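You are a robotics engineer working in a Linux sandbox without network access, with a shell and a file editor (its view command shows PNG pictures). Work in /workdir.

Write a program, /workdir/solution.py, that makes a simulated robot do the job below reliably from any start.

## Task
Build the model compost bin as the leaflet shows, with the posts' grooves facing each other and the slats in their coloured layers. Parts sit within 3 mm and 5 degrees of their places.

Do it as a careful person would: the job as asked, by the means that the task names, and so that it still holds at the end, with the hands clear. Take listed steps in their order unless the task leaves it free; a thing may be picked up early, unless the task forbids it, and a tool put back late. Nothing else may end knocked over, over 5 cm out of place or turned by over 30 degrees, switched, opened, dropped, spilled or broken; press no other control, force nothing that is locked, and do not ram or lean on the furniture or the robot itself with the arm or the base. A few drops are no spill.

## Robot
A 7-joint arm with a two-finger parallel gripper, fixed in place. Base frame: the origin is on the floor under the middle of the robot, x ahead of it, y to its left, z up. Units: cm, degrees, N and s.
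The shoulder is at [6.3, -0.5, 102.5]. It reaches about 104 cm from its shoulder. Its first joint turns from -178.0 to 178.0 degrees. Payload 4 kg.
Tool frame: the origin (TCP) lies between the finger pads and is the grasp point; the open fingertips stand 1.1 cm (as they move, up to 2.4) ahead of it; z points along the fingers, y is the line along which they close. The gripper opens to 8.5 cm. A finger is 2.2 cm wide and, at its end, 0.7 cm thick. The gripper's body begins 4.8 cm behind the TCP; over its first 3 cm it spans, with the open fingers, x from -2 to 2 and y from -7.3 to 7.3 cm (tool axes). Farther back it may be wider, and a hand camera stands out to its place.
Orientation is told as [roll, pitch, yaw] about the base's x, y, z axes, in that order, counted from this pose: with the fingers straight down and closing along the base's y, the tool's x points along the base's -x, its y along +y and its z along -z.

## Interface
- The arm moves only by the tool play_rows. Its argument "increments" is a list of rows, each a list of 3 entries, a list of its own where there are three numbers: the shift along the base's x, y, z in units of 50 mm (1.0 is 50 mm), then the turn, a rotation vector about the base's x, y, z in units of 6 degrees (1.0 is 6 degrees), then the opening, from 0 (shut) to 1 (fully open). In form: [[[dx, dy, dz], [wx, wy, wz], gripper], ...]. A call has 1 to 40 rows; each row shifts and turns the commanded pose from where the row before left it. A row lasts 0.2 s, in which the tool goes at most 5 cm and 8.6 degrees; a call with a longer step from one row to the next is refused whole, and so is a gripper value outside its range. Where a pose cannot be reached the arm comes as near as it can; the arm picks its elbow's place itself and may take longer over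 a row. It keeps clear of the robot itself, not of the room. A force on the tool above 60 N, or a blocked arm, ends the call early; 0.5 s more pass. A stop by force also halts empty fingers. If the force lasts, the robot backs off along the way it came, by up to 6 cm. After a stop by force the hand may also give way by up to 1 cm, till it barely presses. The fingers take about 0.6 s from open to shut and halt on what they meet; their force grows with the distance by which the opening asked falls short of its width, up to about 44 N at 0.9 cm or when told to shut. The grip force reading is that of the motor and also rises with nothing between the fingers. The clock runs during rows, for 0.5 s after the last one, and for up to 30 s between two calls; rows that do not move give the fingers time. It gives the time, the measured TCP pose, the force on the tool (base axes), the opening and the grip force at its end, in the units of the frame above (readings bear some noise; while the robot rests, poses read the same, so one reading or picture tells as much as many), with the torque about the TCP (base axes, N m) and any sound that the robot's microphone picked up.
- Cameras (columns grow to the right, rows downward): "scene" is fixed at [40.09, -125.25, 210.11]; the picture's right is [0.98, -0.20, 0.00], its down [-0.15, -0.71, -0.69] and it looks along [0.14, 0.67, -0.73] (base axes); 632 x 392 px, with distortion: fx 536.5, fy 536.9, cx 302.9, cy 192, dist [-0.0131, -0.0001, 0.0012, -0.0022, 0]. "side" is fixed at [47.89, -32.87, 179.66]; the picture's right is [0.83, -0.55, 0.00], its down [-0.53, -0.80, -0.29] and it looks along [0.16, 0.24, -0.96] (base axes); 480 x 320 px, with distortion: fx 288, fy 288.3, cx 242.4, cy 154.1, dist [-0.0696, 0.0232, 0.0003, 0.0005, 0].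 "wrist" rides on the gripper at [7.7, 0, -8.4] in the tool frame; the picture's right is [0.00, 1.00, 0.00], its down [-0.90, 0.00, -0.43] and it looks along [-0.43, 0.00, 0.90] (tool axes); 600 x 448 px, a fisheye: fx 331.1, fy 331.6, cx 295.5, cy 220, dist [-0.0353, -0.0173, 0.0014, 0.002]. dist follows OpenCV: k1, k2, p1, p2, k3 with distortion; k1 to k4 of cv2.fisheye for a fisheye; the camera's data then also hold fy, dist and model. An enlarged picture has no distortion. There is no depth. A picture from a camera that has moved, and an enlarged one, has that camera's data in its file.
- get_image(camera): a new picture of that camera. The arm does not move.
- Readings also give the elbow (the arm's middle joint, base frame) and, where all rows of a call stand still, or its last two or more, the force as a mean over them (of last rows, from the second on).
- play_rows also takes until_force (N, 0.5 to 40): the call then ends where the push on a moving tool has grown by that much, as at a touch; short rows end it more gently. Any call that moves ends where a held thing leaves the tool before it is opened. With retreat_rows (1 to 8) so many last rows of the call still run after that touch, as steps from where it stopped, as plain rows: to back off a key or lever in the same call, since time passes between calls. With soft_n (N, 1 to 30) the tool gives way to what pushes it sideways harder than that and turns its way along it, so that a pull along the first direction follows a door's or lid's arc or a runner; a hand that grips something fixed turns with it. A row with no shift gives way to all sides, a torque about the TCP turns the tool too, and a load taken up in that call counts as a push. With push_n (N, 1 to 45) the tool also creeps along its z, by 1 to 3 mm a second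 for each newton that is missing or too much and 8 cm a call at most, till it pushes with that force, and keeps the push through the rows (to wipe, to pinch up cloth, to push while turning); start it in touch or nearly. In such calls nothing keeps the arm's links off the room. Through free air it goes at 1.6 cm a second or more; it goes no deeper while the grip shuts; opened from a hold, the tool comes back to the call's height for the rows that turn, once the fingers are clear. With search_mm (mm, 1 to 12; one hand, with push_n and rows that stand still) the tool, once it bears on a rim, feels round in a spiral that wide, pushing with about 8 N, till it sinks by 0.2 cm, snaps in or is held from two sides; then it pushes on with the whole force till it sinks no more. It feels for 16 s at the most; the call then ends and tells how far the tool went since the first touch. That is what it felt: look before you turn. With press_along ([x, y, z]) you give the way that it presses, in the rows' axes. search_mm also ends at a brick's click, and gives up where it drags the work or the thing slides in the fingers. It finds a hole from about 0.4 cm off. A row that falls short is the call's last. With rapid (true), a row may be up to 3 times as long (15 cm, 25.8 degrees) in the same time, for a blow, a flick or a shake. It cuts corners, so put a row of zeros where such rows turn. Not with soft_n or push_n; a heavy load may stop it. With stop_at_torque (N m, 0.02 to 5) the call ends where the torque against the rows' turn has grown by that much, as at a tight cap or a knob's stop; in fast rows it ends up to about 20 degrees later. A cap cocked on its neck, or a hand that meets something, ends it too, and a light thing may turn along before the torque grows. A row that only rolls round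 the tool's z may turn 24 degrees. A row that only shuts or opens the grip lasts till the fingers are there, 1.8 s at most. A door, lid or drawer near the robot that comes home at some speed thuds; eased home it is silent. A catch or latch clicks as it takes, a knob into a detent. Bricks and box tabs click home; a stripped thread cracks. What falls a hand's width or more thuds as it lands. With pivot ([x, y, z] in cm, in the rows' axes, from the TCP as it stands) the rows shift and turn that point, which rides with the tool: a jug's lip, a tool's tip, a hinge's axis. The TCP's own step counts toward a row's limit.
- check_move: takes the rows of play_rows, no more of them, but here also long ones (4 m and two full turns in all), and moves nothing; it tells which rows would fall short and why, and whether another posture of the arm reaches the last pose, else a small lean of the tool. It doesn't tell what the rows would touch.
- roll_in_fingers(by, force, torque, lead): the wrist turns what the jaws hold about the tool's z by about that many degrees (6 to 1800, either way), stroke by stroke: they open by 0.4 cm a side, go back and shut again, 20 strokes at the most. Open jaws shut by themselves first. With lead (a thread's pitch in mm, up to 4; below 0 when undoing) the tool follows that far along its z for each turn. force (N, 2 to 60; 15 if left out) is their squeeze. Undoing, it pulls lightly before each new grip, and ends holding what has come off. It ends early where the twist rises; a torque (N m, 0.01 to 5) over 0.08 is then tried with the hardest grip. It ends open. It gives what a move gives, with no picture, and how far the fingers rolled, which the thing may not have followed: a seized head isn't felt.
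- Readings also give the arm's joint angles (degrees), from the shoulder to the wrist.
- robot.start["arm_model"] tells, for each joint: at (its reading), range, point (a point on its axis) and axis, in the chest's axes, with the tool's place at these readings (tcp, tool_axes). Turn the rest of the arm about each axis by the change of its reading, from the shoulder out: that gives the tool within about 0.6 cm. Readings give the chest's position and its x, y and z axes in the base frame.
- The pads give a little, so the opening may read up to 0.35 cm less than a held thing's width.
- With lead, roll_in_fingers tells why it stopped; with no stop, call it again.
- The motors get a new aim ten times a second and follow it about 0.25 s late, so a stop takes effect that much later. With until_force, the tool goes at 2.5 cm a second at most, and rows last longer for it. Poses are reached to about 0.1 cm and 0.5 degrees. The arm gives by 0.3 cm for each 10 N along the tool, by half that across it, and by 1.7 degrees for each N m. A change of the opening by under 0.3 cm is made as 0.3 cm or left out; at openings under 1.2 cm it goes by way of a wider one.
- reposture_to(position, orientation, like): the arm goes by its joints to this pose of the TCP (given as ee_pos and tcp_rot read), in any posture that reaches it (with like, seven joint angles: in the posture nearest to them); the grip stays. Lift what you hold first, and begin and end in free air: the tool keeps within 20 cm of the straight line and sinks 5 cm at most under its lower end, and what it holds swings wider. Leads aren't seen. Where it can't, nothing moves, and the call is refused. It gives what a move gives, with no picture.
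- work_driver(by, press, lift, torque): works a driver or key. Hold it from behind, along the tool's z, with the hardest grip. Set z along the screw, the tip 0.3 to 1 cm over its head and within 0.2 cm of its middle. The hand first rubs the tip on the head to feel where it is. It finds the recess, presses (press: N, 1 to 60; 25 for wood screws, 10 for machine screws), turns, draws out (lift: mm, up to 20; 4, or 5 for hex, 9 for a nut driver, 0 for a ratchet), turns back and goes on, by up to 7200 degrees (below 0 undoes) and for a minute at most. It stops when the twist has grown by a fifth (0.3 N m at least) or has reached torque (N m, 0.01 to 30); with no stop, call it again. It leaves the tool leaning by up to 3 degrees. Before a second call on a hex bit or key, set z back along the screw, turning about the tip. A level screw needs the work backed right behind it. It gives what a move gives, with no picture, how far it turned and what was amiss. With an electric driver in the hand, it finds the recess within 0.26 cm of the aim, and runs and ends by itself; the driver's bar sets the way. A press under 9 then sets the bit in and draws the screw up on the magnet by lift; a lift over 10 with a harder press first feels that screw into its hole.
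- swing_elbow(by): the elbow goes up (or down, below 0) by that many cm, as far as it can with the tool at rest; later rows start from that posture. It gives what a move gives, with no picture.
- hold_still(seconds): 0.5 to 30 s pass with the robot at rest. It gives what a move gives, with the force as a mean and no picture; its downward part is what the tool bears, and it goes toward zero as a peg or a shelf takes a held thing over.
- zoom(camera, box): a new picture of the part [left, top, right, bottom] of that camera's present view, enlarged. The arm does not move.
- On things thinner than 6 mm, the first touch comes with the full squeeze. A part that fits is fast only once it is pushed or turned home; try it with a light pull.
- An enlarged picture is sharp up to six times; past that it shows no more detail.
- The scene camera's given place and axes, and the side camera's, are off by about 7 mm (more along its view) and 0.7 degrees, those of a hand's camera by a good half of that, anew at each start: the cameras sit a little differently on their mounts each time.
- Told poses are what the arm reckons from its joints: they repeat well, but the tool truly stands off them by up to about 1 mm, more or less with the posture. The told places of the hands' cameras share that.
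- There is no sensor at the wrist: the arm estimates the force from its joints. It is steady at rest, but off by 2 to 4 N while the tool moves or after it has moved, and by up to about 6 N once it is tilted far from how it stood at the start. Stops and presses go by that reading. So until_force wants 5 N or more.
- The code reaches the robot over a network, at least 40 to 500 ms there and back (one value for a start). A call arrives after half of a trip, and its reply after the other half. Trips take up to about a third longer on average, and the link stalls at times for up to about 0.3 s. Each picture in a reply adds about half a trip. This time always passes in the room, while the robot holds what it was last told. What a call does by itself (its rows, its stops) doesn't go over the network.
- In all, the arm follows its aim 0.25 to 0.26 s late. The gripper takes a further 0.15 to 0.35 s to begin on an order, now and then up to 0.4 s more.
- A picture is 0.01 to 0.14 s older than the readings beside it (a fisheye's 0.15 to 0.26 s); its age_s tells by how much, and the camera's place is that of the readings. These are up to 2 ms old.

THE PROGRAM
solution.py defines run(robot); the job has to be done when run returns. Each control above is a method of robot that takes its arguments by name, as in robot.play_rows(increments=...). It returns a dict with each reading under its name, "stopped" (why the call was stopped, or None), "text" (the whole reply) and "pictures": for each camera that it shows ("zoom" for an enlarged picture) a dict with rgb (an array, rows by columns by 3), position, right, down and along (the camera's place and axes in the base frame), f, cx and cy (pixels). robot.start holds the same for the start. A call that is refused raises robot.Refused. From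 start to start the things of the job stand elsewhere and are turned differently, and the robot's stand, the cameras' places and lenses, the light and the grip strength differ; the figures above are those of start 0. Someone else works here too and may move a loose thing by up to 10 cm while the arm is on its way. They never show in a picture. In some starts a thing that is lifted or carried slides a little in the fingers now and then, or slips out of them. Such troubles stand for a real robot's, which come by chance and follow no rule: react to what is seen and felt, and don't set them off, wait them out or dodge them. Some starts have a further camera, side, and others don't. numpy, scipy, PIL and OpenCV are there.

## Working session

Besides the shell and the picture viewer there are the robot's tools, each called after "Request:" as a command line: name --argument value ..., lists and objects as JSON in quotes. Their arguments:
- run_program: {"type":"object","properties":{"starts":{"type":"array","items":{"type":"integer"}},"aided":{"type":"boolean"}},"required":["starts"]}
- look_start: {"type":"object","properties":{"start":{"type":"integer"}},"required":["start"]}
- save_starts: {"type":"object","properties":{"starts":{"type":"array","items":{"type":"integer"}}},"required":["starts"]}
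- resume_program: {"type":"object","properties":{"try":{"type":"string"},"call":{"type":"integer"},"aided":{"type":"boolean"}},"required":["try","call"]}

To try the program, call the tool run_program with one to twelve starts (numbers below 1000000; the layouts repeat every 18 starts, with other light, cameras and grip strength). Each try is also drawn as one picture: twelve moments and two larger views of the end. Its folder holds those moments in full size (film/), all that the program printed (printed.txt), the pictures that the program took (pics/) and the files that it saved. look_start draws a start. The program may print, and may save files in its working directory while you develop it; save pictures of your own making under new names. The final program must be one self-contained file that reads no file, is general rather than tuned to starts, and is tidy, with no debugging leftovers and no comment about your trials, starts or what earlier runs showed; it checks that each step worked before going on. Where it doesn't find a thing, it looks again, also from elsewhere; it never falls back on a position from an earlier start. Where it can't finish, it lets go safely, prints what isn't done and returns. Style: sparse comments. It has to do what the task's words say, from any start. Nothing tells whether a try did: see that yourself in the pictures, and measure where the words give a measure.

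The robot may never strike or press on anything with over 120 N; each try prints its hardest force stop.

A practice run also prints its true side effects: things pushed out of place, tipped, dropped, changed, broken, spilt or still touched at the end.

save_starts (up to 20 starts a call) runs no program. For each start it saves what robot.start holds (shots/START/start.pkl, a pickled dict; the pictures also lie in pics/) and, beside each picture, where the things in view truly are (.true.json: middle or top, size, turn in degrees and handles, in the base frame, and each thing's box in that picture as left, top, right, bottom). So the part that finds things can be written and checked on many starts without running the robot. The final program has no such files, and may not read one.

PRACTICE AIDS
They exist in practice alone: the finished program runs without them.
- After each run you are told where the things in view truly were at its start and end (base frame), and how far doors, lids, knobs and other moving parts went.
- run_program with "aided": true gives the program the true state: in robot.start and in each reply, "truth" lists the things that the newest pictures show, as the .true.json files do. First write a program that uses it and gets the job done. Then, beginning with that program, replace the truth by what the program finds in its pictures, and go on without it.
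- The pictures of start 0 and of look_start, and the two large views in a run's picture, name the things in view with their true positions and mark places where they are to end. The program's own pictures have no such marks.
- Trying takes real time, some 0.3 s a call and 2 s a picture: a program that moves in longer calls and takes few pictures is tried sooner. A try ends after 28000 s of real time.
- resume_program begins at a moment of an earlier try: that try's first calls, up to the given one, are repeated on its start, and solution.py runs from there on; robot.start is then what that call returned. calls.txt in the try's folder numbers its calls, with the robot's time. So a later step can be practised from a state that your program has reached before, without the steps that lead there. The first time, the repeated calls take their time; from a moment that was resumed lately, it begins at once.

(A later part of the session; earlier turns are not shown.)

```bash
cd /workdir && cat src/d_arm.py && cat src/e_plan.py
```

```text
# ---------------------------------------------------------------- the arm

SHOULDER = np.array([6.0, 0.0, 102.48])
UPPER_ARM, FOREARM, HAND_LENGTH, FULL_OPENING = 42.07, 31.44, 30.95, 8.5
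FINGERS_DOWN = np.diag([-1.0, 1.0, -1.0])


class Trouble(Exception):
    """A step did not go as planned."""


def attitude(heading, lean=0.0):
    """Tool axes with the camera's side towards `heading` and the fingers leaning that way."""
    return rz(heading + 180) @ FINGERS_DOWN @ ry(lean)


def joints_for(T):
    """Joint angles with the elbow straight above the arm; NaN for poses out of range."""
    def corner(a, b, opposite):
        return np.degrees(np.arccos(np.clip((a * a + b * b - opposite ** 2) / (2 * a * b), -1, 1)))

    w = T[..., :3, 3] - HAND_LENGTH * T[..., :3, 2] - SHOULDER
    d, outward = norm(w, axis=-1), unit(w * [1, 1, 0])
    j2, j4 = slant(w) - corner(d, UPPER_ARM, FOREARM), 180 - corner(UPPER_ARM, FOREARM, d)
    pitch = np.radians(j2 + j4)[..., None]
    fore, across = np.sin(pitch) * outward + np.cos(pitch) * UP, np.cross(UP, outward)
    M = np.stack([np.cross(across, fore), across, fore], -2) @ T[..., :3, :3] * [-1, -1, 1]
    j5, j6, j7 = -bearing(M[..., 2]), slant(M[..., 2]), -bearing(M[..., 2, :] * [-1, 1, 0])
    valid = (36 < d) & (d < 73) & (w[..., 0] > 10) & (np.abs(j5) < 90) & (15 < j6) & (j6 < 113) & (np.abs(j7) < 168)
    return np.where(valid[..., None], np.stack([bearing(w), j2, 0 * d, j4, j5, j6, j7], -1), np.nan)


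def tool_for(q):
    fore = rz(q[0]) @ ry(q[1] + q[3])
    R = fore @ rz(-q[4]) @ ry(q[5]) @ rz(180 - q[6])
    return pose(SHOULDER + UPPER_ARM * (rz(q[0]) @ ry(q[1]))[:, 2] + FOREARM * fore[:, 2] + HAND_LENGTH * R[:, 2], R)


def strain(T):
    """Cost of poses near the ends of the arm's range, infinite beyond them."""
    elbow, wrist, roll = np.moveaxis(joints_for(T)[..., [3, 5, 6]], -1, 0)
    excess = (32 - elbow) / 14, (np.abs(roll) - 140) / 25, (wrist - 100) / 10, (35 - wrist) / 15
    return np.where(np.isnan(elbow), np.inf, (np.maximum(0, excess) ** 2).sum(0))


def fingertip(width):
    return np.sqrt(5.715 ** 2 - (width / 2 - 0.55) ** 2) - 3.29


def link(a, b, radius, half_x):
    a, b = np.array([0, *a]), np.array([0, *b])
    return pose((a + b) / 2, rx(bearing((b - a)[1:]))), np.array([half_x, norm(b - a) / 2 + 0.6 * radius, radius]), False


def hand_solids(width):
    y, z, k = width / 2, fingertip(width), width / FULL_OPENING
    knuckle = (5.6 + 1.0 * k, -6.5 - 2.0 * k)
    finger = [block((-1.1, 1.1), (y, y + 0.75), (z - 1.3, z)), block((-1.1, 1.1), (y, y + 1.4), (z - 4.0, z - 1.3)),
              link((y + 0.8, z - 4.7), (y + 2.5, z - 5.1), 0.75, 1.4), link((y + 2.5, z - 5.1), knuckle, 0.75, 1.35),
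              link((1.3, -8.4), (y + 0.7, z - 5.3), 0.6, 1.95), link((3.0, -9.0), knuckle, 0.75, 1.35)]
    body = [block((-3.1, 3.1), (-4.2, 4.2), (-10.2, -7.8)), block((-5.35, -3), (-1.65, 1.65), (-12.1, -8.4)),
            rod(3.75, (-14.2, -10.2)), rod(4.7, (-31, -14.2)), block((3.3, 7.7), (-4.5, 4.5), (-16.3, -14.2))]
    return finger + placed(turned(rz(180)), finger) + body


# The camera itself, and the space between the knuckles that it sees through.
SEE_THROUGH = [(pose([8.2, 0, -9.95], ry(-25.5)), np.array([1.3, 1.6, 1.3]), False), block((-2, 2), (-2.3, 2.3), (-7.8, -4.8))]
HAND_SKINS = {}


def hand_skin(width):
    key = round(width, 1)
    if key not in HAND_SKINS:
        solids = hand_solids(key) + SEE_THROUGH
        HAND_SKINS[key] = np.concatenate([skin([s], 0.7 if s[0][2, 3] > -7.5 else 1.5) for s in solids])
    return HAND_SKINS[key]


class Arm:
    """Moves the tool; `aim` is the commanded pose and `tool` the measured one."""

    def __init__(self, robot):
        self.robot = robot
        self.opening, self.loaded = FULL_OPENING, False
        self.read(robot.start)
        self.aim = self.tool

    def read(self, reply):
        R = Rotation.from_euler('xyz', reply['tcp_rot'], degrees=True).as_matrix()
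        self.tool = pose(reply['ee_pos'], R @ FINGERS_DOWN)
        self.width, self.joints, self.stopped = reply['grip_width'], reply['joint angles'], reply['stopped']
        self.reply, self.force = reply, np.array(reply['force'])  #DBG

    def check_hold(self):
        if self.loaded and (self.width < 0.1 or 'left the tool' in (self.stopped or '')):
            self.aim = self.tool
            raise Trouble('a part slipped out of the fingers')

    def follow(self, path, pace=4.0, **options):
        """Goes through the poses at `pace` cm a row; returns False if something stopped it."""
        rows, grip = [], self.opening / FULL_OPENING
        for A, B in zip([self.aim] + path, path + path[-1:] * 2):
            shift, turn = difference(A, B)
            n = int(max(norm(shift) / pace, norm(turn) / np.clip(3 * pace, 3.6, 8))) + 1
            rows += [[(shift / n / 5).tolist(), (turn / n / 6).tolist(), grip]] * n
        rows.append([[0, 0, 0], [0, 0, 0], grip])
        for k in range(0, len(rows), 40):
            self.read(self.robot.play_rows(increments=rows[k:k + 40], **options))
            note_reply(self.reply)  #DBG
            self.check_hold()
            if self.stopped:
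                self.aim = self.tool
                return False
        self.aim = path[-1]
        return True

    def move(self, *path, pace=4.0):
        """A move through free air."""
        for _ in range(3):
            if not self.follow(list(path), pace):
                raise Trouble('the arm was stopped: %s' % self.stopped)
            shift, turn = difference(self.aim, self.tool)
            if norm(shift) < 0.16 and norm(turn) < 0.8:
                return
            log('   off', shift, turn, self.joints)  #DBG
            self.aim, path = self.tool, path[-1:]
        if norm(shift) > 0.5 or norm(turn) > 2:
            raise Trouble('the arm fell short of its goal')

    def settle(self, goal, points, tolerance):
        """Moves end a little off, by chance: steps aside and back till the points are over their marks."""
        wanted = carry(goal, points)
        for k in range(20):
            miss, limit = (carry(self.tool, points) - wanted) * [1, 1, 0], tolerance * (1 + k / 15)
            if norm(miss, axis=1).max() < limit:
                break
            if norm(miss - miss.mean(0), axis=1).max() > 0.7 * limit:
                aim = pose(self.aim[:3, 3], rz(0.3 * difference(self.tool, goal)[1][2]) @ self.aim[:3, :3])
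                aside = pose(aim[:3, 3], rz((2.4 + k % 3 * 0.4) * (-1) ** k) @ aim[:3, :3])
            else:
                aim = shifted(self.aim, -0.4 * miss.mean(0))
                aside = shifted(aim, rz(137 * k) @ [0.5, 0, 0])
            if not self.follow([aside, aside, aim]):
                raise Trouble('the arm was stopped: %s' % self.stopped)
        log('   settled', k, '%.3f' % norm(miss, axis=1).max())  #DBG

    def set_opening(self, opening):
        self.opening, self.loaded = float(np.clip(opening, 0, FULL_OPENING)), False
        self.follow([self.aim] * 2)

    def raise_elbow(self):
        if abs(self.joints[2]) > 28:
            log('   elbow', self.joints)  #DBG
            self.read(self.robot.swing_elbow(by=30))

    def reposture(self, T):
        angles = Rotation.from_matrix(T[:3, :3] @ FINGERS_DOWN).as_euler('xyz', degrees=True)
        self.read(self.robot.reposture_to(position=T[:3, 3].tolist(), orientation=angles.tolist(), like=joints_for(T).tolist()))
        self.aim = self.tool


# ---------------------------------------------------------------- grasps and paths

class Part:
    """A thing in pose T; `hints` are poses to try first if it gets lost. It is `parked` if no way to the bin was open."""

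    def __init__(self, kind, T, colour=None):
        self.kind, self.shape, self.T, self.colour = kind, SHAPES[kind], T, colour
        self.hints, self.parked = [], False
        self.name = '%s %s' % (colour, kind) if colour else kind
        self.material = colour or ('post' if kind == 'holder' else kind)

    def solids(self, grow=0.0):
        return placed(self.T, self.shape.solids, grow)

    @property
    def skin(self):
        return carry(self.T, self.shape.skin)

    @property
    def middle(self):
        return carry(self.T, self.shape.middle)

    @property
    def upright(self):
        return slant(self.T[:3, 2]) < 8


def backed(T, by):
    return shifted(T, -by * T[:3, 2])


def resting(shape, axes):
    """The pose with these axes that has the shape on the ground, its middle over the origin."""
    T = turned(axes) @ pose(-shape.middle)
    return raised(T, -carry(T, shape.skin)[:, 2].min())


def about_middle(kind, turns):
    middle = SHAPES[kind].middle
    return np.array([pose(middle, R) @ pose(-middle) for R in turns])


def yaws(n):
    return np.array([turned(rz(360 * k / n)) for k in range(n)])


# Turns that bring each part onto itself.
TWINS = {'post': yaws(1), 'tube': yaws(24), 'lid': yaws(4), 'thermometer': yaws(24),
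         'slat': about_middle('slat', [rz(0), rz(180), rx(180), ry(180)])}
FLIP = {kind: about_middle(kind, [rx(180)])[0] for kind in TWINS}
# Turns that change no more than where a post has its grooves.
POST_TURNS = np.r_[yaws(4), yaws(4) @ FLIP['post']]
# A tool pose in the frame of a part; the fields may be arrays.
Grasp = namedtuple('Grasp', 'G width cost')
PLAY, BACK_OFF = 1.4, 5.0


def family(width, headings, leans, contacts, frames=yaws(1)):
    """Grasps through contacts given as point, depth between the fingers and cost."""
    return [Grasp(F @ backed(pose(point, attitude(heading, lean)), fingertip(width) - depth), width, cost)
            for F in frames for heading in headings for lean in leans for point, depth, cost in contacts]


def grasps_of(kind):
    all_round = range(0, 360, 15)
    if kind in ('post', 'tube'):
        length, width, headings, step = (POST_H, 2.4, all_round[::6], 5) if kind == 'post' else (TUBE_H, 2.2, all_round, 10)
        grasps = family(width, headings, range(-120, 121, step), [
            ([0, 0, length - down], depth, 0.4 * (3 - depth) + 0.2 * (down - 1.5))
            for down in (1.5, 4.5) for depth in (3.0, 1.0, 0.3, -0.3)])
        if kind == 'post':
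            grasps += family(width, headings, range(-70, 71, 5), [([0, 0, length - 1.5], 1.0, 6.0)], [FLIP[kind]])
    elif kind == 'slat':
        grasps = family(0.6, (0, 180), range(-65, 66, 5), [
            ([x, 0, SLAT_H - down], 1.0, (x / 2.5) ** 2 + cost)
            for x in np.arange(-4, 4.1, 0.5) for down, cost in ((0.8, 0), (0.5, 0.3), (0.2, 0.6), (-0.25, 8))], TWINS[kind][::2])
        for lean in range(-70, 71, 5):
            grasps += family(SLAT_H, (0, 180), [lean], [
                ([x, 0, 1.1 * abs(np.sin(np.radians(lean))) - reach], 0.0, (x / 4) ** 2 + 1.5 - reach)
                for x in range(-4, 5, 2) for reach in (0.15, 0.7, 1.4)], TWINS[kind][::2] @ pose(SLAT_H / 2 * UP, rx(90)))
    elif kind == 'lid':
        grasps = family(4.4, all_round, range(-20, 21, 5), [([0, 0, LID_H + up], 1.0, up - 1.3) for up in (1.35, 1.55, 1.75)])
    else:
        stem_in_view = [*range(-48, 7, 6), *range(72, 121, 6)]
        grasps = family(2 * DIAL_R, all_round, stem_in_view, [([0, 0, z], 1.0, 2 * z - 1.2) for z in (0.6, 1.0, 1.3)])
        grasps += family(2 * STEM_R, all_round, range(82, 181, 7), [
            ([0, 0, z], depth, 2 + 4 * (1 - depth) ** 2) for z in (-1.7, -2.4, -3.5, -4.7, -5.9) for depth in (0.0, 0.3, 0.8)])
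    return Grasp(*map(np.array, zip(*grasps)))


GRASPS = {kind: grasps_of(kind) for kind in TWINS}


def effort(T, rise):
    """Cost of working in these tool poses and above them; the camera sees worse from below."""
    lean = 180 - slant(T[..., :3, 2])
    cost = (lean / 35) ** 2 * np.where(T[..., 2, 0] > -0.02, 1, 2.5) + 4 * np.log1p((T[..., 2, 1] / 0.3) ** 2)
    able = lean < 75
    cost[able] += strain(T[able]) + 0.5 * strain(raised(T[able], rise))
    return np.where(able, cost, np.inf)


def cramped(world, poses, width):
    gap = 0.6
    for T in poses:
        gap = world.gap(carry(T, hand_skin(width)), gap)
        if gap < 0.12:
            return np.inf
    return 3 * ((0.6 - gap) / 0.45) ** 2


def best_transfer(T, lift, grasps, goals, extras, drop, pick_world, place_world, bound):
    """Cost, grasp and goal's index of the cheapest way for a part from T to a goal. With T None it is already held."""
    costs = grasps.cost + (0 if T is None else effort(T @ grasps.G, lift))
    usable = np.flatnonzero(costs < bound)
    costs = costs[usable] + [effort(goal @ grasps.G[usable], drop + 1.5) + extra for goal, extra in zip(goals, extras)]
    best, picks, tried = None, {}, 0
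    for option in np.argsort(costs, None):
        cost, index, k = costs.flat[option], option // len(usable), usable[option % len(usable)]
        if cost >= bound or tried > 1500:
            break
        G, width = grasps.G[k], grasps.width[k]
        if k not in picks:
            picks[k] = 0 if T is None else cramped(
                pick_world, [backed(T @ G, d) for d in (0, 1, 2.5, BACK_OFF)] + [raised(T @ G, lift)], width + PLAY)
        cost += picks[k]
        if cost < bound:
            tried += 1
            cost += cramped(place_world, [raised(goals[index] @ G, h) for h in np.linspace(0, drop + 1, 5)], width + 0.8)
        if cost < bound:
            bound, best = cost, (cost, Grasp(G, width, 0.0), index)
    return best


def lifted(T, height):
    """The pose at a greater height, drawn towards the robot if it would be out of reach."""
    T = raised(T, max(0.0, height - T[2, 3]))
    inward = unit((SHOULDER - T[:3, 3]) * [1, 1, 0])
    return next((S for d in range(0, 16) for S in [shifted(T, d * inward)] if strain(S) < np.inf), None)


def line(*poses):
    out = []
    for A, B in zip(poses, poses[1:]):
        shift, turn = difference(A, B)
        out += [between(A, B, s) for s in np.linspace(0, 1, int(max(norm(shift) / 1.5, norm(turn) / 4.5)) + 2)[1:]]
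    return out


def clear(path, body, world, margin):
    return all(world.gap(carry(T, body), 2.0) >= margin for T in path)


def hop(start, goal, body, world, margin):
    """A direct way to a pose nearby."""
    shift, turn = difference(start, goal)
    if norm(shift[:2]) < 9 and norm(turn) < 35:
        for path in ([goal], [raised(start, max(0, shift[2])), raised(goal, max(0, -shift[2])), goal]):
            if clear(line(start, *path), body, world, margin) and strain(np.array(path)).max() < np.inf:
                return path
    return None


def high_route(start, goal, body, world, margin, ceiling):
    """Poses that lead the body (points in the tool's frame) over everything."""
    for extra in (0, 3, 6, 10):
        a, b = (lifted(T, ceiling + extra + T[2, 3] - carry(T, body)[:, 2].min()) for T in (start, goal))
        if a is None or b is None:
            continue
        qa, qb = joints_for(a), joints_for(b)
        n = int(max(norm(a[:3, 3] - b[:3, 3]) / 3.3, np.abs(qb - qa).max() / 5.5, norm(difference(a, b)[1]) / 6)) + 1
        swing = [tool_for(q) for q in np.linspace(qa, qb, n + 1)]
        if clear(swing, body, world, 1.5) and clear(line(start, a) + line(b, goal), body, world, margin):
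            return swing + [goal]
    return None


def cheapest_walk(cost, height, ends):
    """Lattice nodes (turn, x, y) of the cheapest way between two of them."""
    cost[:, [0, -1]] = cost[:, :, [0, -1]] = np.inf
    strides = np.array(cost.strides) // cost.itemsize
    steps = np.array([(1, 0, 0), (0, 1, 0), (0, 0, 1), (0, 1, 1), (0, 1, -1)])
    a = np.flatnonzero(cost < np.inf)[:, None].repeat(len(steps), 1)
    b = np.minimum(a + steps @ strides, cost.size - 1)
    weight = (norm(steps, axis=1) + np.abs(height.flat[a] - height.flat[b])) * (cost.flat[a] + cost.flat[b])
    edge = weight < np.inf
    first, last = ends @ strides
    onward = dijkstra(sparse.csr_matrix((weight[edge], (a[edge], b[edge])), (cost.size,) * 2), False, last, True)[1]
    walk = [first]
    while onward[walk[-1]] >= 0:
        walk.append(onward[walk[-1]])
    return np.unravel_index(walk, cost.shape) if walk[-1] == last else None


def low_route(start, goal, body, world, margin, load, hazard):
    """Poses that keep a load close over what it passes, and away from bad places to fall."""
    qa, qb = joints_for(start), joints_for(goal)
    if np.isnan(qa + qb).any():
        return None
    n = int(max(np.abs(qb - qa)[4:].max(), norm(difference(start, goal)[1])) / 12) + 1
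    ground = GROUND[::round(1 / CELL), ::round(1 / CELL)]
    origins = ground.reshape(-1, 3) + 200 * UP
    relief = 200 - Solids(placed(np.eye(4), world.solids, 1.8)).hit(origins, -UP).reshape(ground.shape[:2])
    ends = np.round([T[:2, 3] - ground[0, 0, :2] for T in (start, goal)]).astype(int)
    corner = np.maximum(ends.min(0) - 22, 0)
    xs, ys = (np.arange(a, b) for a, b in zip(corner, np.minimum(ends.max(0) + 23, relief.shape)))
    heights, costs = [], []
    for q in np.linspace(qa, qb, n + 1):
        R = tool_for(q)[:3, :3]
        points = body @ R.T
        points = points[np.argsort(points[:, 2])]
        cells, lowest = np.unique(np.round(points[:, :2]).astype(int), axis=0, return_index=True)
        heights.append(np.max([relief.take(xs + x, 0, mode='clip').take(ys + y, 1, mode='clip') - z
                               for (x, y), z in zip(cells, points[lowest, 2])], 0))
        T = np.tile(turned(R), (len(xs), len(ys), 1, 1))
        T[..., :3, 3] = ground[np.ix_(xs, ys)] + heights[-1][..., None] * UP
        fall = heights[-1] + (load @ R[2]).min() - TABLE
        costs.append(1 + (fall / 5) ** 2 + hazard(T[..., :3, 3] + R @ load.mean(0)) + strain(T))
    walk = cheapest_walk(np.array(costs), np.array(heights), np.c_[[0, n], ends - corner])
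    if walk is None:
        return None
    turn, x, y = ndimage.gaussian_filter1d(np.array(walk, float), 1.5, mode='nearest')
    z = ndimage.maximum_filter1d(np.array(heights)[walk], 5)
    places = np.c_[x, y, z] + [*corner + ground[0, 0, :2], 0]
    path = [pose(p, tool_for(qa + (qb - qa) * k / n)[:3, :3]) for p, k in zip(places[1:-1:2], turn[1:-1:2])]
    path = [raised(start, max(0, z[0] - start[2, 3])), *path, raised(goal, max(0, z[-1] - goal[2, 3])), goal]
    return path if clear(line(start, *path), body, world, min(margin, 0.7)) else None
```

```bash
cd /workdir && sed -n 1,290p src/f_scene.py
```

```text
# ---------------------------------------------------------------- looking at the table

# Spreads of a guessed pose, along and about three axes.
RESTING = np.array([0.6, 0.6, 0.06, 0.3, 0.3, 6.0])
FITTED = np.array([0.6, 0.6, 0.15, 0.6, 0.6, 6.0])
IN_GROOVES = np.array([0.02, 0.3, 0.3, 0.3, 2.0, 1.0])
FREE = np.array([1.0, 1.0, 1.0, 10.0, 10.0, 10.0])
IN_HAND = np.array([0.5, 0.04, 0.5, 0.5, 5.0, 0.5])
FLAT = ('base', 'rack', 'tray')
TABLE_TOP = block((20, 130), (-100, 100), (60, TABLE))
KIT = {('lid', None): 1, ('tube', None): 1, ('post', None): 4, **{('slat', c): 4 for c in COLOURS}, ('thermometer', None): 1}
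RECESSES = {'post': 'socket', 'tube': 'hole', 'slat': 'slot'}
MARKS = {
    'post': np.array(rectangle(1.4, 1.4, POST_H) + rectangle(0.7, 0.7, POST_H)),
    'tube': ring(1.25, TUBE_H, 8)[:, 0],
    'slat': strokes(rectangle(6.6, 0.4, SLAT_H), 1.5)[:, 0],
    'lid': np.r_[ring(2.3, LID_H + COLLAR_H, 12)[:, 0], strokes(rectangle(8.8, 8.8, LID_H), 6)[:, 0]],
    'thermometer': np.r_[ring(DIAL_R, DIAL_H / 2, 8)[:, 0], np.outer([-2, -4, -6, -7], UP)],
    'socket': strokes(rectangle(1.5, 1.5, 0), 1.0)[:, 0],
    'hole': ring(1.4, 0, 12)[:, 0],
    'slot': strokes(rectangle(6.6, 0.5, 0), 1.5)[:, 0],
}


def marks(part):
    """The points of a part that a picture must show to measure it."""
    whole = part.kind in RECESSES and not part.upright or part.kind not in MARKS
    return part.skin[::5] if whole else carry(part.T, MARKS[part.kind])


def over(part, points, margin=0.0):
    """Whether points lie above a flat part."""
    return (np.abs(carry(inv(part.T), points)[..., :2]) < part.shape.solids[0][1][:2] + margin).all(-1)


def along(axis):
    return rz(bearing(axis)) @ ry(slant(axis))


class Scene:
    """The robot's knowledge of the table, and the means to look at it."""

    def __init__(self, robot):
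        self.robot, self.arm = robot, Arm(robot)
        self.mount, self.calibrated = np.zeros(6), False
        self.lens = View(robot.get_image(camera='wrist')['pictures']['wrist'], self.mount)
        keep_shot(robot.last['pictures']['wrist'], self)  #DBG
        self.camera = inv(self.arm.tool) @ self.lens.told
        self.base, self.fixtures, self.loose, self.built, self.homes = None, [], [], {}, []
        self.held = self.grip = self.white = None
        self.lost, self.unsure, self.slack = {}, True, 0.0

    def parts(self):
        return [p for p in [self.base, *self.fixtures, *self.loose, *self.built.values()] if p and p is not self.held]

    def flats(self):
        return [p for p in self.parts() if p.kind in FLAT]

    def screens(self, *without):
        return [s for p in self.parts() if p not in without for s in p.solids(0.03 if p.kind in FLAT else 0.08)]

    def back(self):
        """Where the leaflet may begin, behind the boards."""
        return max([p.skin[:, 0].max() for p in self.fixtures], default=82.0) + 3

    def front(self):
        """How near to the robot the table is sure to come."""
        return max(p.skin[:, 0].min() for p in self.fixtures if p.kind in FLAT) - 4

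    def world(self, *without):
        """Everything the hand must avoid."""
        solids = [TABLE_TOP] + placed(pose([self.back(), 0, TABLE], ry(-48)), [block((0, 40), (-45, 40), (-20, 0))])
        return Solids(solids + [s for p in self.parts() if p not in without
                                for s in p.solids(0.25 if p.kind in ('post', 'tube', 'holder') and p.upright else 0.0)])

    def floor(self, point):
        flats = [p for p in self.parts() if (p.kind in FLAT or p.kind == 'lid') and over(p, point)]
        return max([p.T[2, 3] + (LID_H if p.kind == 'lid' else 0) for p in flats], default=TABLE)

    def hazard(self, points):
        """How bad it is if the held part falls here: near the table's edge, off the boards, or into the bin."""
        boards = np.concatenate([p.skin for p in self.flats()])
        outside = np.maximum(boards.min(0) + [11, 5, 0] - points, points - boards.max(0) + 4)[..., :2].max(-1).clip(0)
        return (outside / 3) ** 2 + 4 * over(self.base, points, -3.5) * bool(self.held and self.held.kind == 'slat')

    def lose(self, part):
        """Takes a part off the map, to be looked for round its last pose."""
        self.loose = [p for p in self.loose if p is not part]
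        self.built = {key: p for key, p in self.built.items() if p is not part}
        self.lost[part.name], part.hints = part, [part.T] + part.hints[:2]

    def load(self):
        return carry(self.grip, self.held.shape.skin) if self.held else np.zeros((0, 3))

    def body(self):
        """The hand and its load, which may hang farther out by `slack`."""
        return np.concatenate([hand_skin(self.arm.width)] + [self.load() + s * UP for s in {0.0, self.slack}])

    def travel(self, goal):
        start, body, world = self.arm.tool, self.body(), self.world()
        way = start, goal, body, world, min(1.5, 0.8 * min(world.gap(carry(T, body)) for T in (start, goal)))
        ceiling = max([p.skin[:, 2].max() + 2.5 for p in self.parts()] + [TABLE + 18])
        path = hop(*way) or self.held and low_route(*way, self.load(), self.hazard) or high_route(*way, ceiling)
        if not path:
            raise Trouble('no clear way for the arm')
        note_path(self, path)  #DBG
        pace = 3.0 if self.held else 4.5
        if len(path) > 3:
            self.arm.move(*path[:-1], pace=pace)
            self.arm.raise_elbow()
            path = path[-1:]
        self.arm.move(*path, pace=3.0)

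    def in_the_way(self, tool, with_load=True):
        load = placed(tool @ self.grip, self.held.shape.solids, 0.08) if self.held and with_load else []
        return placed(tool, hand_solids(self.arm.width), 0.1 if with_load else 0.0) + load

    def lens_at(self, tool):
        self.lens.told = tool @ self.camera
        return self.lens.remount(self.mount)

    def picture(self, points=None, margin=0.8, with_load=True):
        """A picture of the hand camera, enlarged round the points if there are any."""
        if points is None:
            shot = self.robot.get_image(camera='wrist')['pictures']['wrist']
        else:
            lens = self.lens_at(self.arm.tool)
            uv = np.clip(lens.project(points), 0, lens.size)
            half = np.clip(np.ptp(uv, axis=0).max() / 2 + margin * lens.scale(points).max(), 50, lens.size.min() / 2 - 1)
            centre = np.clip((uv.min(0) + uv.max(0)) / 2, half, lens.size - half)
            box = [int(x) for x in np.r_[centre - half, centre + half]]
            shot = self.robot.zoom(camera='wrist', box=box)['pictures']['zoom']
        keep_shot(shot, self)  #DBG
        return View(shot, self.mount, self.in_the_way(self.arm.tool, with_load), self.white)

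    def facing(self, point, axes, distance, side=0.0):
        """The tool pose that has the point in the middle of the free part of the picture."""
        return pose(point - axes @ (self.camera[:3, 3] + [-0.19 * distance, side, 0.98 * distance]), axes)

    def views_of(self, points, stances, margin=0.8):
        """Enlarged pictures from stances given as heading (from the robot's), lean, side step and distance."""
        centre, world, views = points.mean(0), self.world(), []
        for heading, lean, side, distance in stances:
            for change, more in itertools.product((0, 10, -10, 20, -20, 30), (0, -3, 3, -6, 7)):
                turn = bearing(centre - SHOULDER) + heading
                T = self.facing(centre, attitude(turn, lean + change * np.cos(np.radians(heading))), distance + more, side)
                if strain(T) < 2 and world.gap(carry(T, self.body())) > 2.5:
                    self.travel(T)
                    views.append(self.picture(points, margin))
                    break
        if not views:
            raise Trouble('no place to look from')
        return views

    def vantage(self, tool, landmarks, skip=0):
        """A pose near `tool`, turned like it, from which the landmarks are in plain view."""
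        points = np.concatenate([marks(p) for p in landmarks]) + 0.12 * UP
        ahead, body, world = unit(tool[:3, 0] * [1, 1, 0]), self.body(), self.world()
        axes, screens = np.stack([ahead, np.cross(UP, ahead), UP]), self.screens(*landmarks)
        steps = itertools.product((0, -4, 4, -8, -13), (0, 3.5, -3.5, 7, -7, 12, -12, 18, -18), (2.5, 5, 8, 11, 15, 20))
        found = []
        for step in sorted(steps, key=norm):
            if len(found) > skip and norm(step) / 40 > sorted(f[0] for f in found)[skip]:
                break
            T = shifted(tool, np.array(step) @ axes)
            if strain(T) > 3.5:
                continue
            lens = self.lens_at(T)
            hidden = ~lens.covers(lens.project(points), 12) | Solids(screens + self.in_the_way(T)).hide(lens.eye, points)
            cost = norm(step) / 40 + 2.5 * hidden.mean() + (max(0, slant(lens.eye - points.mean(0)) - 20) / 40) ** 2
            if self.held:
                cost += step[2] / 40 + self.hazard(carry(T, self.load().mean(0))) / 20
            if world.gap(carry(T, body)) > 1.8:
                found.append((cost, T))
        if len(found) <= skip:
            raise Trouble('no place to look from')
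        return sorted(found, key=lambda f: f[0])[skip][1]

    def judge(self, part, views, found, others):
        """Edges confirm a part only as far as its colour is there too."""
        T, share = found
        if part.material not in ALIKE or part in self.built.values():
            return T, share
        colour = colour_share(views, part.material, part.shape, T, others)
        log('        colour %s %.2f edges %.2f' % (part.name, colour, share))  #DBG
        return T, share * min(1.0, 0.1 + colour / 0.7)

    def refit(self, part, views, span=0.6, turns=(0,), sigma=RESTING, twins=yaws(1)):
        """Best pose of a part near its believed one, and how well the pictures confirm it."""
        others = self.screens(part, *(self.flats() if part.kind in RECESSES.values() else ()))
        frame = pose(marks(part).mean(0), rz(bearing(part.T[:3, 0])))
        if part.kind in FLAT or part.kind in RECESSES.values():
            sigma = sigma * [1, 1, 0, 0, 0, 1]
        guesses = [frame @ turned(rz(a)) @ inv(frame) @ part.T @ S for a in turns for S in twins]
        step = max(0.05, span / 12)
        guesses = [part.T] + scan(views, part.shape, guesses, span, step, others, min(4, len(guesses)))
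        fits = [fit(views, part.shape, T, sigma, others, 2.5 * step, pose(marks(Part(part.kind, T)).mean(0), frame[:3, :3]))
                for T in guesses]
        T, share = max((self.judge(part, views, f, others) for f in fits), key=lambda f: f[1])  #DBG
        show('refit ' + part.name, views, part.shape, part.T, T, others, share)  #DBG
        return T, share  #DBG
        return max((self.judge(part, views, f, others) for f in fits), key=lambda f: f[1])

    def measure(self, part, fitted=False):
        """Updates a part from an enlarged picture; returns how far it was off, or None if it is not there."""
        views = [self.picture(marks(part), 1.2)]
        built = part in self.built.values()
        twins = yaws(4 if part.kind == 'post' and part.upright and not built else 1)
        sigma = RESTING if not (fitted or built) else IN_GROOVES if part.kind == 'slat' else FITTED
        T, share = self.refit(part, views, 0.6, (0,), sigma, twins)
        if share < 0.7:
            wider = self.refit(part, views, 1.5, range(-12, 13, 3), sigma, twins)
            T, share = wider if wider[1] > share + 0.15 else (T, share)
        # A post that is upside down, or has risen in its socket, still matches in good part.
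        if share < (0.5 if part.kind != 'post' else 0.8 if fitted else 0.65 if built else 0.5):
            return None
        shift, turn = difference(part.T, T)
        part.T = T
        return norm(shift) + norm(turn) / 10

    def inspect(self, tool, landmarks, fitted=False):
        """Measures the landmarks from near a tool pose, if need be from a second place."""
        for skip in (0, 6):
            self.travel(self.vantage(tool, landmarks, skip))
            changes = [self.measure(p, fitted) for p in landmarks]
            if None not in changes:
                return max(changes)
        part = landmarks[changes.index(None)]
        self.unsure |= part not in self.loose
        if part.kind in TWINS:
            self.lose(part)
        raise Trouble('the %s is not where it was' % part.name)

    def measure_grip(self, levelled=False):
        """Finds how the held part sits between the fingers; returns whether it clearly sits as it did."""
        part, tool = self.held, self.arm.tool
        T, lens = tool @ self.grip, self.lens_at(tool)
        lens.hand = self.in_the_way(tool, False)
        points = carry(T, lens.visible(part.shape, T, ()).mean(1))
        views = [self.picture(points, 0.5, False)]
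        pads = tool @ pose([0, 0, fingertip(self.arm.width) - 1.0])
        sigma = IN_HAND * ([1, 1, 1, 6, 1, 6] if self.arm.width > 2.7 or part.kind == 'thermometer' else 1)
        found, share = fit_held(views, part.shape, T, sigma, pads, levelled)
        keep_grip(part, T, sigma, pads, found, self)  #DBG
        show('grip ' + part.name, views, part.shape, T, found, (), share, pads)  #DBG
        if share < (0.58 if part.kind in ('post', 'slat') else 0.45):
            self.slack = 3.5
            raise Trouble('cannot see how the %s is held' % part.name)
        self.grip, self.slack = inv(tool) @ found, 0.0
        shift, turn = difference(T, found)
        return share > 0.85 and norm(shift) + norm(turn) / 12 < 0.2


# ---------------------------------------------------------------- finding the parts

ALL_ROUND = [(0, 45, 0, 24), (0, 20, 13, 23), (0, -8, 0, 24), (0, 20, -13, 23)]
WIDE_ROUND = [(0, 12, 0, 36), (0, 26, 12, 34), (0, 26, -12, 34), (0, -4, 0, 34)]
BOARD_TOP = TABLE + BOARD_H


class Finder(Scene):
    def __init__(self, robot):
        super().__init__(robot)
        self.asides = itertools.cycle((0.0, 5.0, -5.0))

    def missing(self, kind, colour=None):
        return KIT[kind, colour] - sum((p.kind, p.colour) == (kind, colour) for p in self.parts())

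    def refresh(self):
        """Looks for lost parts where they were last, and failing that over the whole table."""
        if self.lost or self.unsure:
            self.arm.set_opening(FULL_OPENING)
        for part in list(self.lost.values()):
            self.unsure = self.unsure or not self.examine(part, part.middle)
        for _ in range(2):
            if self.unsure:
                self.survey(next(self.asides))
                self.unsure = any(self.missing(*k) > 0 for k in KIT)
        self.lost, self.unsure = {}, False

    def survey(self, aside):
        views = self.overview(aside)
        (self.check_base if self.calibrated else self.find_base)(views)
        spots = [p.T for p in self.fixtures if p.kind in FLAT]
        if len(spots) < 2:
            wood = sum(plan_view(views, t, [BOARD_TOP]) for t in ('wood', 'lid', 'post') + COLOURS).clip(0, 1)
            found = peaks(wood, (15, 15.2), range(-45, 45, 3), 2, 0.4)
            spots = sorted((raised(T, self.base.T[2, 3] - BASE_H + BOARD_H) for T, _ in found), key=lambda T: -T[1, 3])
```

```bash
cd /workdir && sed -n 290,530p src/f_scene.py
```

```text
            spots = sorted((raised(T, self.base.T[2, 3] - BASE_H + BOARD_H) for T, _ in found), key=lambda T: -T[1, 3])
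        for T in spots:
            views += self.views_of(carry(T, rectangle(17, 17, 0)), [
                (0, 12, 0, 42), (0, 26, 9 + aside, 40), (0, 26, -9 + aside, 40), (0, -4, 0, 40)], 1.0)
        self.fixtures = [p for p in self.fixtures if p.kind not in FLAT] + [
            p for kind, T in zip(('rack', 'tray'), spots)
            for p in self.confirm(kind, [(T, 1)], 0, views, 1, None, range(-4, 5), 2.0, 0.25)]
        if len(self.flats()) < 3:
            raise Trouble('the rack and the tray are not both in view')
        self.find_standing(views)
        for kind, colour in KIT:
            for _ in range(self.missing(kind, colour)):
                part = Part(kind, np.eye(4), colour)
                if not self.search(self.lost.get(part.name, part), views):
                    break
        show_all(self, views)  #DBG

    def overview(self, aside):
        views = []
        for x, y, heading in ((62, 20, 8), (64, -10, -4), (60, -38, -14)):
            axes = attitude(heading, 10)
            T = lifted(pose([x - aside, y + aside, TABLE + 50] - axes @ self.camera[:3, 3], axes), 0)
            if not self.base and not views:
                self.arm.move(raised(self.arm.tool, max(0, TABLE + 34 - self.arm.tool[2, 3])))
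                self.arm.reposture(T)
            self.travel(T)
            views.append(self.picture())
        self.white = table_white(views)
        for v in views:
            v.white = self.white
        return views

    def base_by_colour(self, views):
        zone = over(self.base, GROUND, 13.0) if self.calibrated else True
        spots = peaks(plan_view(views, 'base', [TABLE + BASE_H]) * zone, (10, 10), range(0, 90, 3), 1, 0.15)
        if not spots:
            raise Trouble('the base is not in view')
        return raised(spots[0][0], TABLE + BASE_H)

    def find_base(self, views):
        """Finds the base, and on it how the hand's camera truly sits."""
        self.base = Part('base', self.base_by_colour(views))
        close = self.views_of(carry(self.base.T, rectangle(10, 10, 0)), [
            (0, 24, 0, 33), (0, 8, 9, 32), (75, 15, 0, 32), (135, -3, 0, 31), (0, 8, -9, 32), (-75, 15, 0, 32),
            (-135, -3, 0, 31)], 1.5)
        result = calibrate(close, self.base.T, self.mount)
        log('calibration', len(close), result and (result[0], result[1][:3, 3], bearing(result[1][:3, 0]), result[2]))  #DBG
        if result is None or result[2] > 0.04:
            raise Trouble('the base did not show well enough to calibrate the camera')
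        self.mount, self.base.T, self.calibrated = result[0], result[1], True
        for v in views:
            v.remount(self.mount)

    def check_base(self, views):
        """Follows the base, with what is built on it, if it has been moved."""
        before = self.base.T
        for again in (False, True):
            if again:
                self.move_base(nearest(self.base_by_colour(views) @ yaws(4), before))
            close = self.views_of(carry(self.base.T, rectangle(10, 10, 0)), [(0, 24, 0, 36), (0, 8, 10, 35), (0, 8, -10, 35)], 3.0)
            views += close
            for span, turns in ((0.6, (0,)), (3.0, range(-8, 9, 2))):
                T, share = self.refit(self.base, close, span, turns)
                if share > (0.35 if norm(difference(before, T)[0]) < 0.3 else 0.55):
                    return self.move_base(T)
        self.move_base(before)
        raise Trouble('the base is not in view')

    def move_base(self, T):
        for part in self.built.values():
            part.T = T @ inv(self.base.T) @ part.T
        self.base.T = T

    def confirm(self, kind, spots, height, views, count, colour=None, turns=(0,), span=0.9, least=0.5):
        """The best-fitting parts of a kind at the spots found by colour."""
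        found = []
        for T, score in spots:
            part = Part(kind, raised(T, height), colour)
            near = [v for v in views if v.covers(v.project(part.middle))]
            if near and (kind in FLAT or all(norm(part.middle - p.middle) > 1.5 for p in self.parts())):
                part.T, share = self.refit(part, sorted(near, key=lambda v: -v.scale(part.middle))[:4], span, turns)
                log('      colour %.2f' % score, T[:2, 3])  #DBG
                if share > least:
                    found.append((share + score / 2, part))
        best = []
        for _, part in sorted(found, key=lambda f: -f[0]):
            if len(best) < count and all(norm(part.middle - p.middle) > 2.0 for p in best):
                best.append(part)
        return best

    def find_standing(self, views):
        """Finds the parts that stand on the boards, and remembers the recesses that hold them."""
        boards, foot = [p for p in self.fixtures if p.kind in FLAT], BOARD_TOP - SLOT_DEPTH
        zone = np.any([over(p, GROUND, 1.0) for p in boards], 0)

        def wanted(kind, colour=None):
            return self.missing(kind, colour) * (Part(kind, None, colour).name not in self.lost)

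        def standing(material, heights, half, turns, count):
            return peaks(plan_view(views, material, BOARD_TOP + np.array(heights)) * zone, half, turns, count + 1, 0.15)

        if self.missing('lid'):
            for T, score in peaks(plan_view(views, 'lid', [BOARD_TOP + LID_FOOT + LID_H]), (8.7, 8.7), range(0, 90, 3), 1, 0.4):
                self.loose += self.confirm('lid', [(T, score)], self.floor(T[:3, 3]) + LID_FOOT, views, 1, None, range(-3, 4))
        if wanted('tube'):
            self.loose += self.confirm('tube', standing('tube', (2, 5, 8, 11), (0.9, 0.9), [0], 1), foot, views, 1)
        if wanted('post'):
            spots = standing('post', (2, 5, 8), (1.1, 1.1), [0], 5)
            self.loose += self.confirm('post', spots, foot, views, wanted('post'), None, range(0, 360, 6), 1.4)
            spots = [s for s in spots if all(norm((s[0][:3, 3] - p.middle)[:2]) > 3 for p in self.loose)]
            self.fixtures += self.confirm('holder', spots, BOARD_TOP, views, 3 - len(self.fixtures))
        for colour in COLOURS:
            if wanted('slat', colour):
                spots = standing(colour, [2.2], (6.35, 0.4), range(0, 180, 3), 4)
                self.loose += self.confirm('slat', spots, foot, views, wanted('slat', colour), colour, range(-2, 3), least=0.4)
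        for part, board in itertools.product(self.loose, boards):
            if (part.kind in RECESSES and part.upright and over(board, part.middle) and part.T[2, 3] < foot + SLOT_DEPTH / 2
                    and all(norm(p.T[:2, 3] - part.T[:2, 3]) > 2 for p in self.recesses())):
                self.homes.append((RECESSES[part.kind], board.kind, inv(board.T) @ raised(part.T, SLOT_DEPTH)))

    def recesses(self):
        return [Part(kind, board.T @ T) for kind, on, T in self.homes for board in self.fixtures if board.kind == on]

    def spots(self, part, plan, count, contrast):
        """The places that stand out in a map, with those first where the part is likely to be."""
        if part.name in self.lost:
            likely = norm((GROUND - part.middle)[..., :2], axis=-1) < 15
        else:
            likely = np.any([over(p, GROUND, 4.0) for p in self.fixtures if p.kind == ('rack' if part.colour else 'tray')], 0)
        zone = np.any([over(p, GROUND, 25.0 if part.name in self.lost else 5.0) for p in self.flats()], 0)
        plan = plan * zone * (GROUND[..., 0] < self.back()) * np.where(likely, 1.0, 0.3)
        found = peaks(plan, (1.6, 1.6), [0], count, 0.01, contrast)
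        log('spots', part.name, [(T[:2, 3], round(s, 3)) for T, s in found])  #DBG
        return [T[:3, 3] for T, _ in found]

    def search(self, part, views):
        """Examines the places where the pictures show something unknown in the part's colour."""
        if part.kind == 'thermometer':
            return self.search_thermometer(part, views, 5)
        known = [s for p in self.parts() if p.material in ALIKE[part.material] for s in p.solids(0.2)]
        plan = sum(plan_view(views, part.material, [TABLE + h], known) for h in (0.8, 2.2, 3.6))
        places = self.spots(part, plan, 4, 0.3) + [part.middle] * (part.name in self.lost)
        return any(self.examine(part, place) for place in places)

    def search_thermometer(self, part, views, count):
        """Steel has no colour of its own: it shows by edges that no known thing accounts for."""
        plates = [p for p in self.parts() if p.kind in FLAT + ('lid',)]
        outlines = np.concatenate([carry(raised(p.T, -depth), p.shape.lines) for p in plates + self.recesses()
                                   for depth in np.arange(0, {'base': BASE_H, 'lid': 0}.get(p.kind, BOARD_H) + 0.3, 0.45)])
        known = [s for p in self.parts() if p not in plates for s in p.solids(0.3)]
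        cues = {v: strange_edges(v, outlines) for v in views if v.fisheye is None}
        plan = np.max([plan_view(cues, cues.get, [TABLE + h], known) for h in (1.2, 2.6, 4.0)], 0)
        if ('lid',) in self.built:
            lid = self.built['lid',]
            plan = np.where(over(lid, GROUND), plan_view(cues, cues.get, [lid.T[2, 3] + 2.4]), plan)
        return any(self.locate_thermometer(part, place) for place in self.spots(part, plan, count, 0.3))

    def keep(self, part, T, share):
        """Puts a part on the map if the pictures confirm it and it rests on something."""
        solid = skin(part.shape.solids[:1 if part.kind == 'thermometer' else None], 0.4)
        gap = Solids(self.screens() + [TABLE_TOP]).gap(carry(T, solid))
        log('   keep', part.name, '%.2f gap %.2f' % (share, gap), carry(T, part.shape.middle), T[:3, 0], T[:3, 2], true_place(self, part, T))  #DBG
        if share < 0.5 or not (-1.7 if part.kind != 'thermometer' else -0.5) < gap < 0.4:
            return False
        part.T = T
        self.loose.append(part)
        self.lost.pop(part.name, None)
        return True

    def examine(self, part, place):
        """Looks from four sides for a part that lies any way up near a place."""
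        if part.kind == 'thermometer':
            around = np.array([*place[:2], self.floor(place)]) + ring(14, 0, 8)[:, 0]
            return (self.locate_thermometer(part, part.T[:3, 3])
                    or self.search_thermometer(part, self.views_of(around, WIDE_ROUND, 0), 2))
        things = [p for p in self.parts() if p.kind not in FLAT + ('lid',)]
        alike, screens = ([s for p in things if (p.material in ALIKE[part.material]) == same for s in p.solids(0.15)]
                          for same in (True, False))
        for reach in (11.0, 9.0):
            centre = np.array([*place[:2], self.floor(place) + max(1.5, part.shape.middle[2])])
            views = self.views_of(centre + ring(reach, 0, 8)[:, 0], ALL_ROUND, 0)
            votes = [evidence(v, part.material, alike, screens) for v in views]
            found = lump(views, votes, centre, self.world())
            note_lump(self, part, views, votes, centre, found)  #DBG
            if found is None:
                return False
            place, axes = found
            if norm((place - centre)[:2]) < 4:
                break
        return self.keep(part, *self.pose_of(part, views, votes, place, axes[0 if part.kind == 'lid' else 2]))

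    def pose_of(self, part, views, votes, middle, axis):
        """Pose of a part from its rough middle and axis. Its top is up, or else away from where its foot came down."""
        shape, others = part.shape, self.screens()

        def wedged(T):
            """By how much a slat would sit deeper in a board than a slot allows at its lean."""
            points = carry(T, shape.skin)
            depth = max((p.T[2, 3] - points[over(p, points, -0.4), 2]).max(initial=0) for p in self.flats())
            return max(0.0, depth * abs(T[2, 1]) - 0.25) if part.kind == 'slat' else 0.0

        upwards = axis[2] if abs(axis[2]) > 0.5 else axis @ (middle - [*part.T[:2, 3], middle[2]] + part.T[:3, 2])
        frame = pose(middle, along(axis if upwards > 0 else -axis))
        period, posture = {'slat': (180, ry(-90)), 'tube': (1, rz(0))}.get(part.kind, (90, rz(0)))
        guesses = [frame @ turned(rz(a) @ posture) @ pose(-shape.middle) for a in range(0, period, 30)]
        covers = sorted((cover_best(views, votes, shape, T, self.floor(middle), wedged) for T in guesses), key=lambda c: -c[1])
        twins = POST_TURNS if part.kind == 'post' else yaws(1)
        guesses = [T @ S for T, score in covers[:3] if score >= covers[0][1] - 0.3 * abs(covers[0][1]) for S in twins]
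        T, share = max((self.judge(part, views, fit(views, shape, T, FREE, others, 0.4), others) for T in guesses + part.hints),
                       key=lambda f: f[1] - wedged(f[0]))
        if part.kind == 'slat' and abs(T[2, 1]) > 0.97:
            middle = carry(T, shape.middle)
            flat = shifted(resting(shape, rz(bearing(T[:3, 0])) @ rx(90)), [*middle[:2], self.floor(middle)])
            flat, flat_share = self.judge(part, views, fit(views, shape, flat, RESTING, others), others)
            if flat_share > share - 0.3 + abs(carry(flat, shape.middle) - middle)[2] / 2:
                T, share = flat, flat_share
        show('examine ' + part.name, views, shape, covers[0][0], T, others, share, always=True)  #DBG
        return T @ FLIP[part.kind] if part.kind == 'slat' and T[2, 2] < 0 else T, share

    def locate_thermometer(self, part, place):
        """Finds the thermometer, lying or standing on its dial, from the place of its head."""
        head, world, others = np.array([*place[:2], self.floor(place) + DIAL_R]), self.world(), self.screens()
        views = self.views_of(head + ring(7.0, 0, 8)[:, 0], [(0, 22, 0, 25), (65, 0, 0, 25), (-65, 0, 0, 25)], 0)
        guesses = [raised(p.T, HOLDER_H) for p in self.fixtures if p.kind == 'holder' and norm(p.T[:2, 3] - head[:2]) < 4]
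        for floor in {self.floor(head + d) for d in ring(1.5, 0, 8)[:, 0]}:
            guesses.append(pose([*head[:2], floor + DIAL_H], rx(180)))
            for heading, tilt in itertools.product(range(0, 360, 8), (14.5, 7, 0, -7, -13, 22)):
                T = pose([*head[:2], floor + DIAL_R + 0.1], rz(heading) @ ry(90 - tilt)) @ pose(-DIAL_H / 2 * UP)
                if -0.6 < world.gap(carry(T, np.outer([-3, -4, -5, -6, -7], UP))) < (0.9 if tilt else 9):
                    guesses.append(T)
        guesses = scan(views, part.shape, guesses, 2.6, 0.2, others, 6) + part.hints
        T, share = max((fit(views, part.shape, T, FREE, others, 0.4) for T in guesses), key=lambda f: f[1])
        show('thermometer', views, part.shape, guesses[0], T, others, share)  #DBG
        return norm(T[:2, 3] - head[:2]) < 5 and self.keep(part, pose(T[:3, 3], along(T[:3, 2])), share)
```

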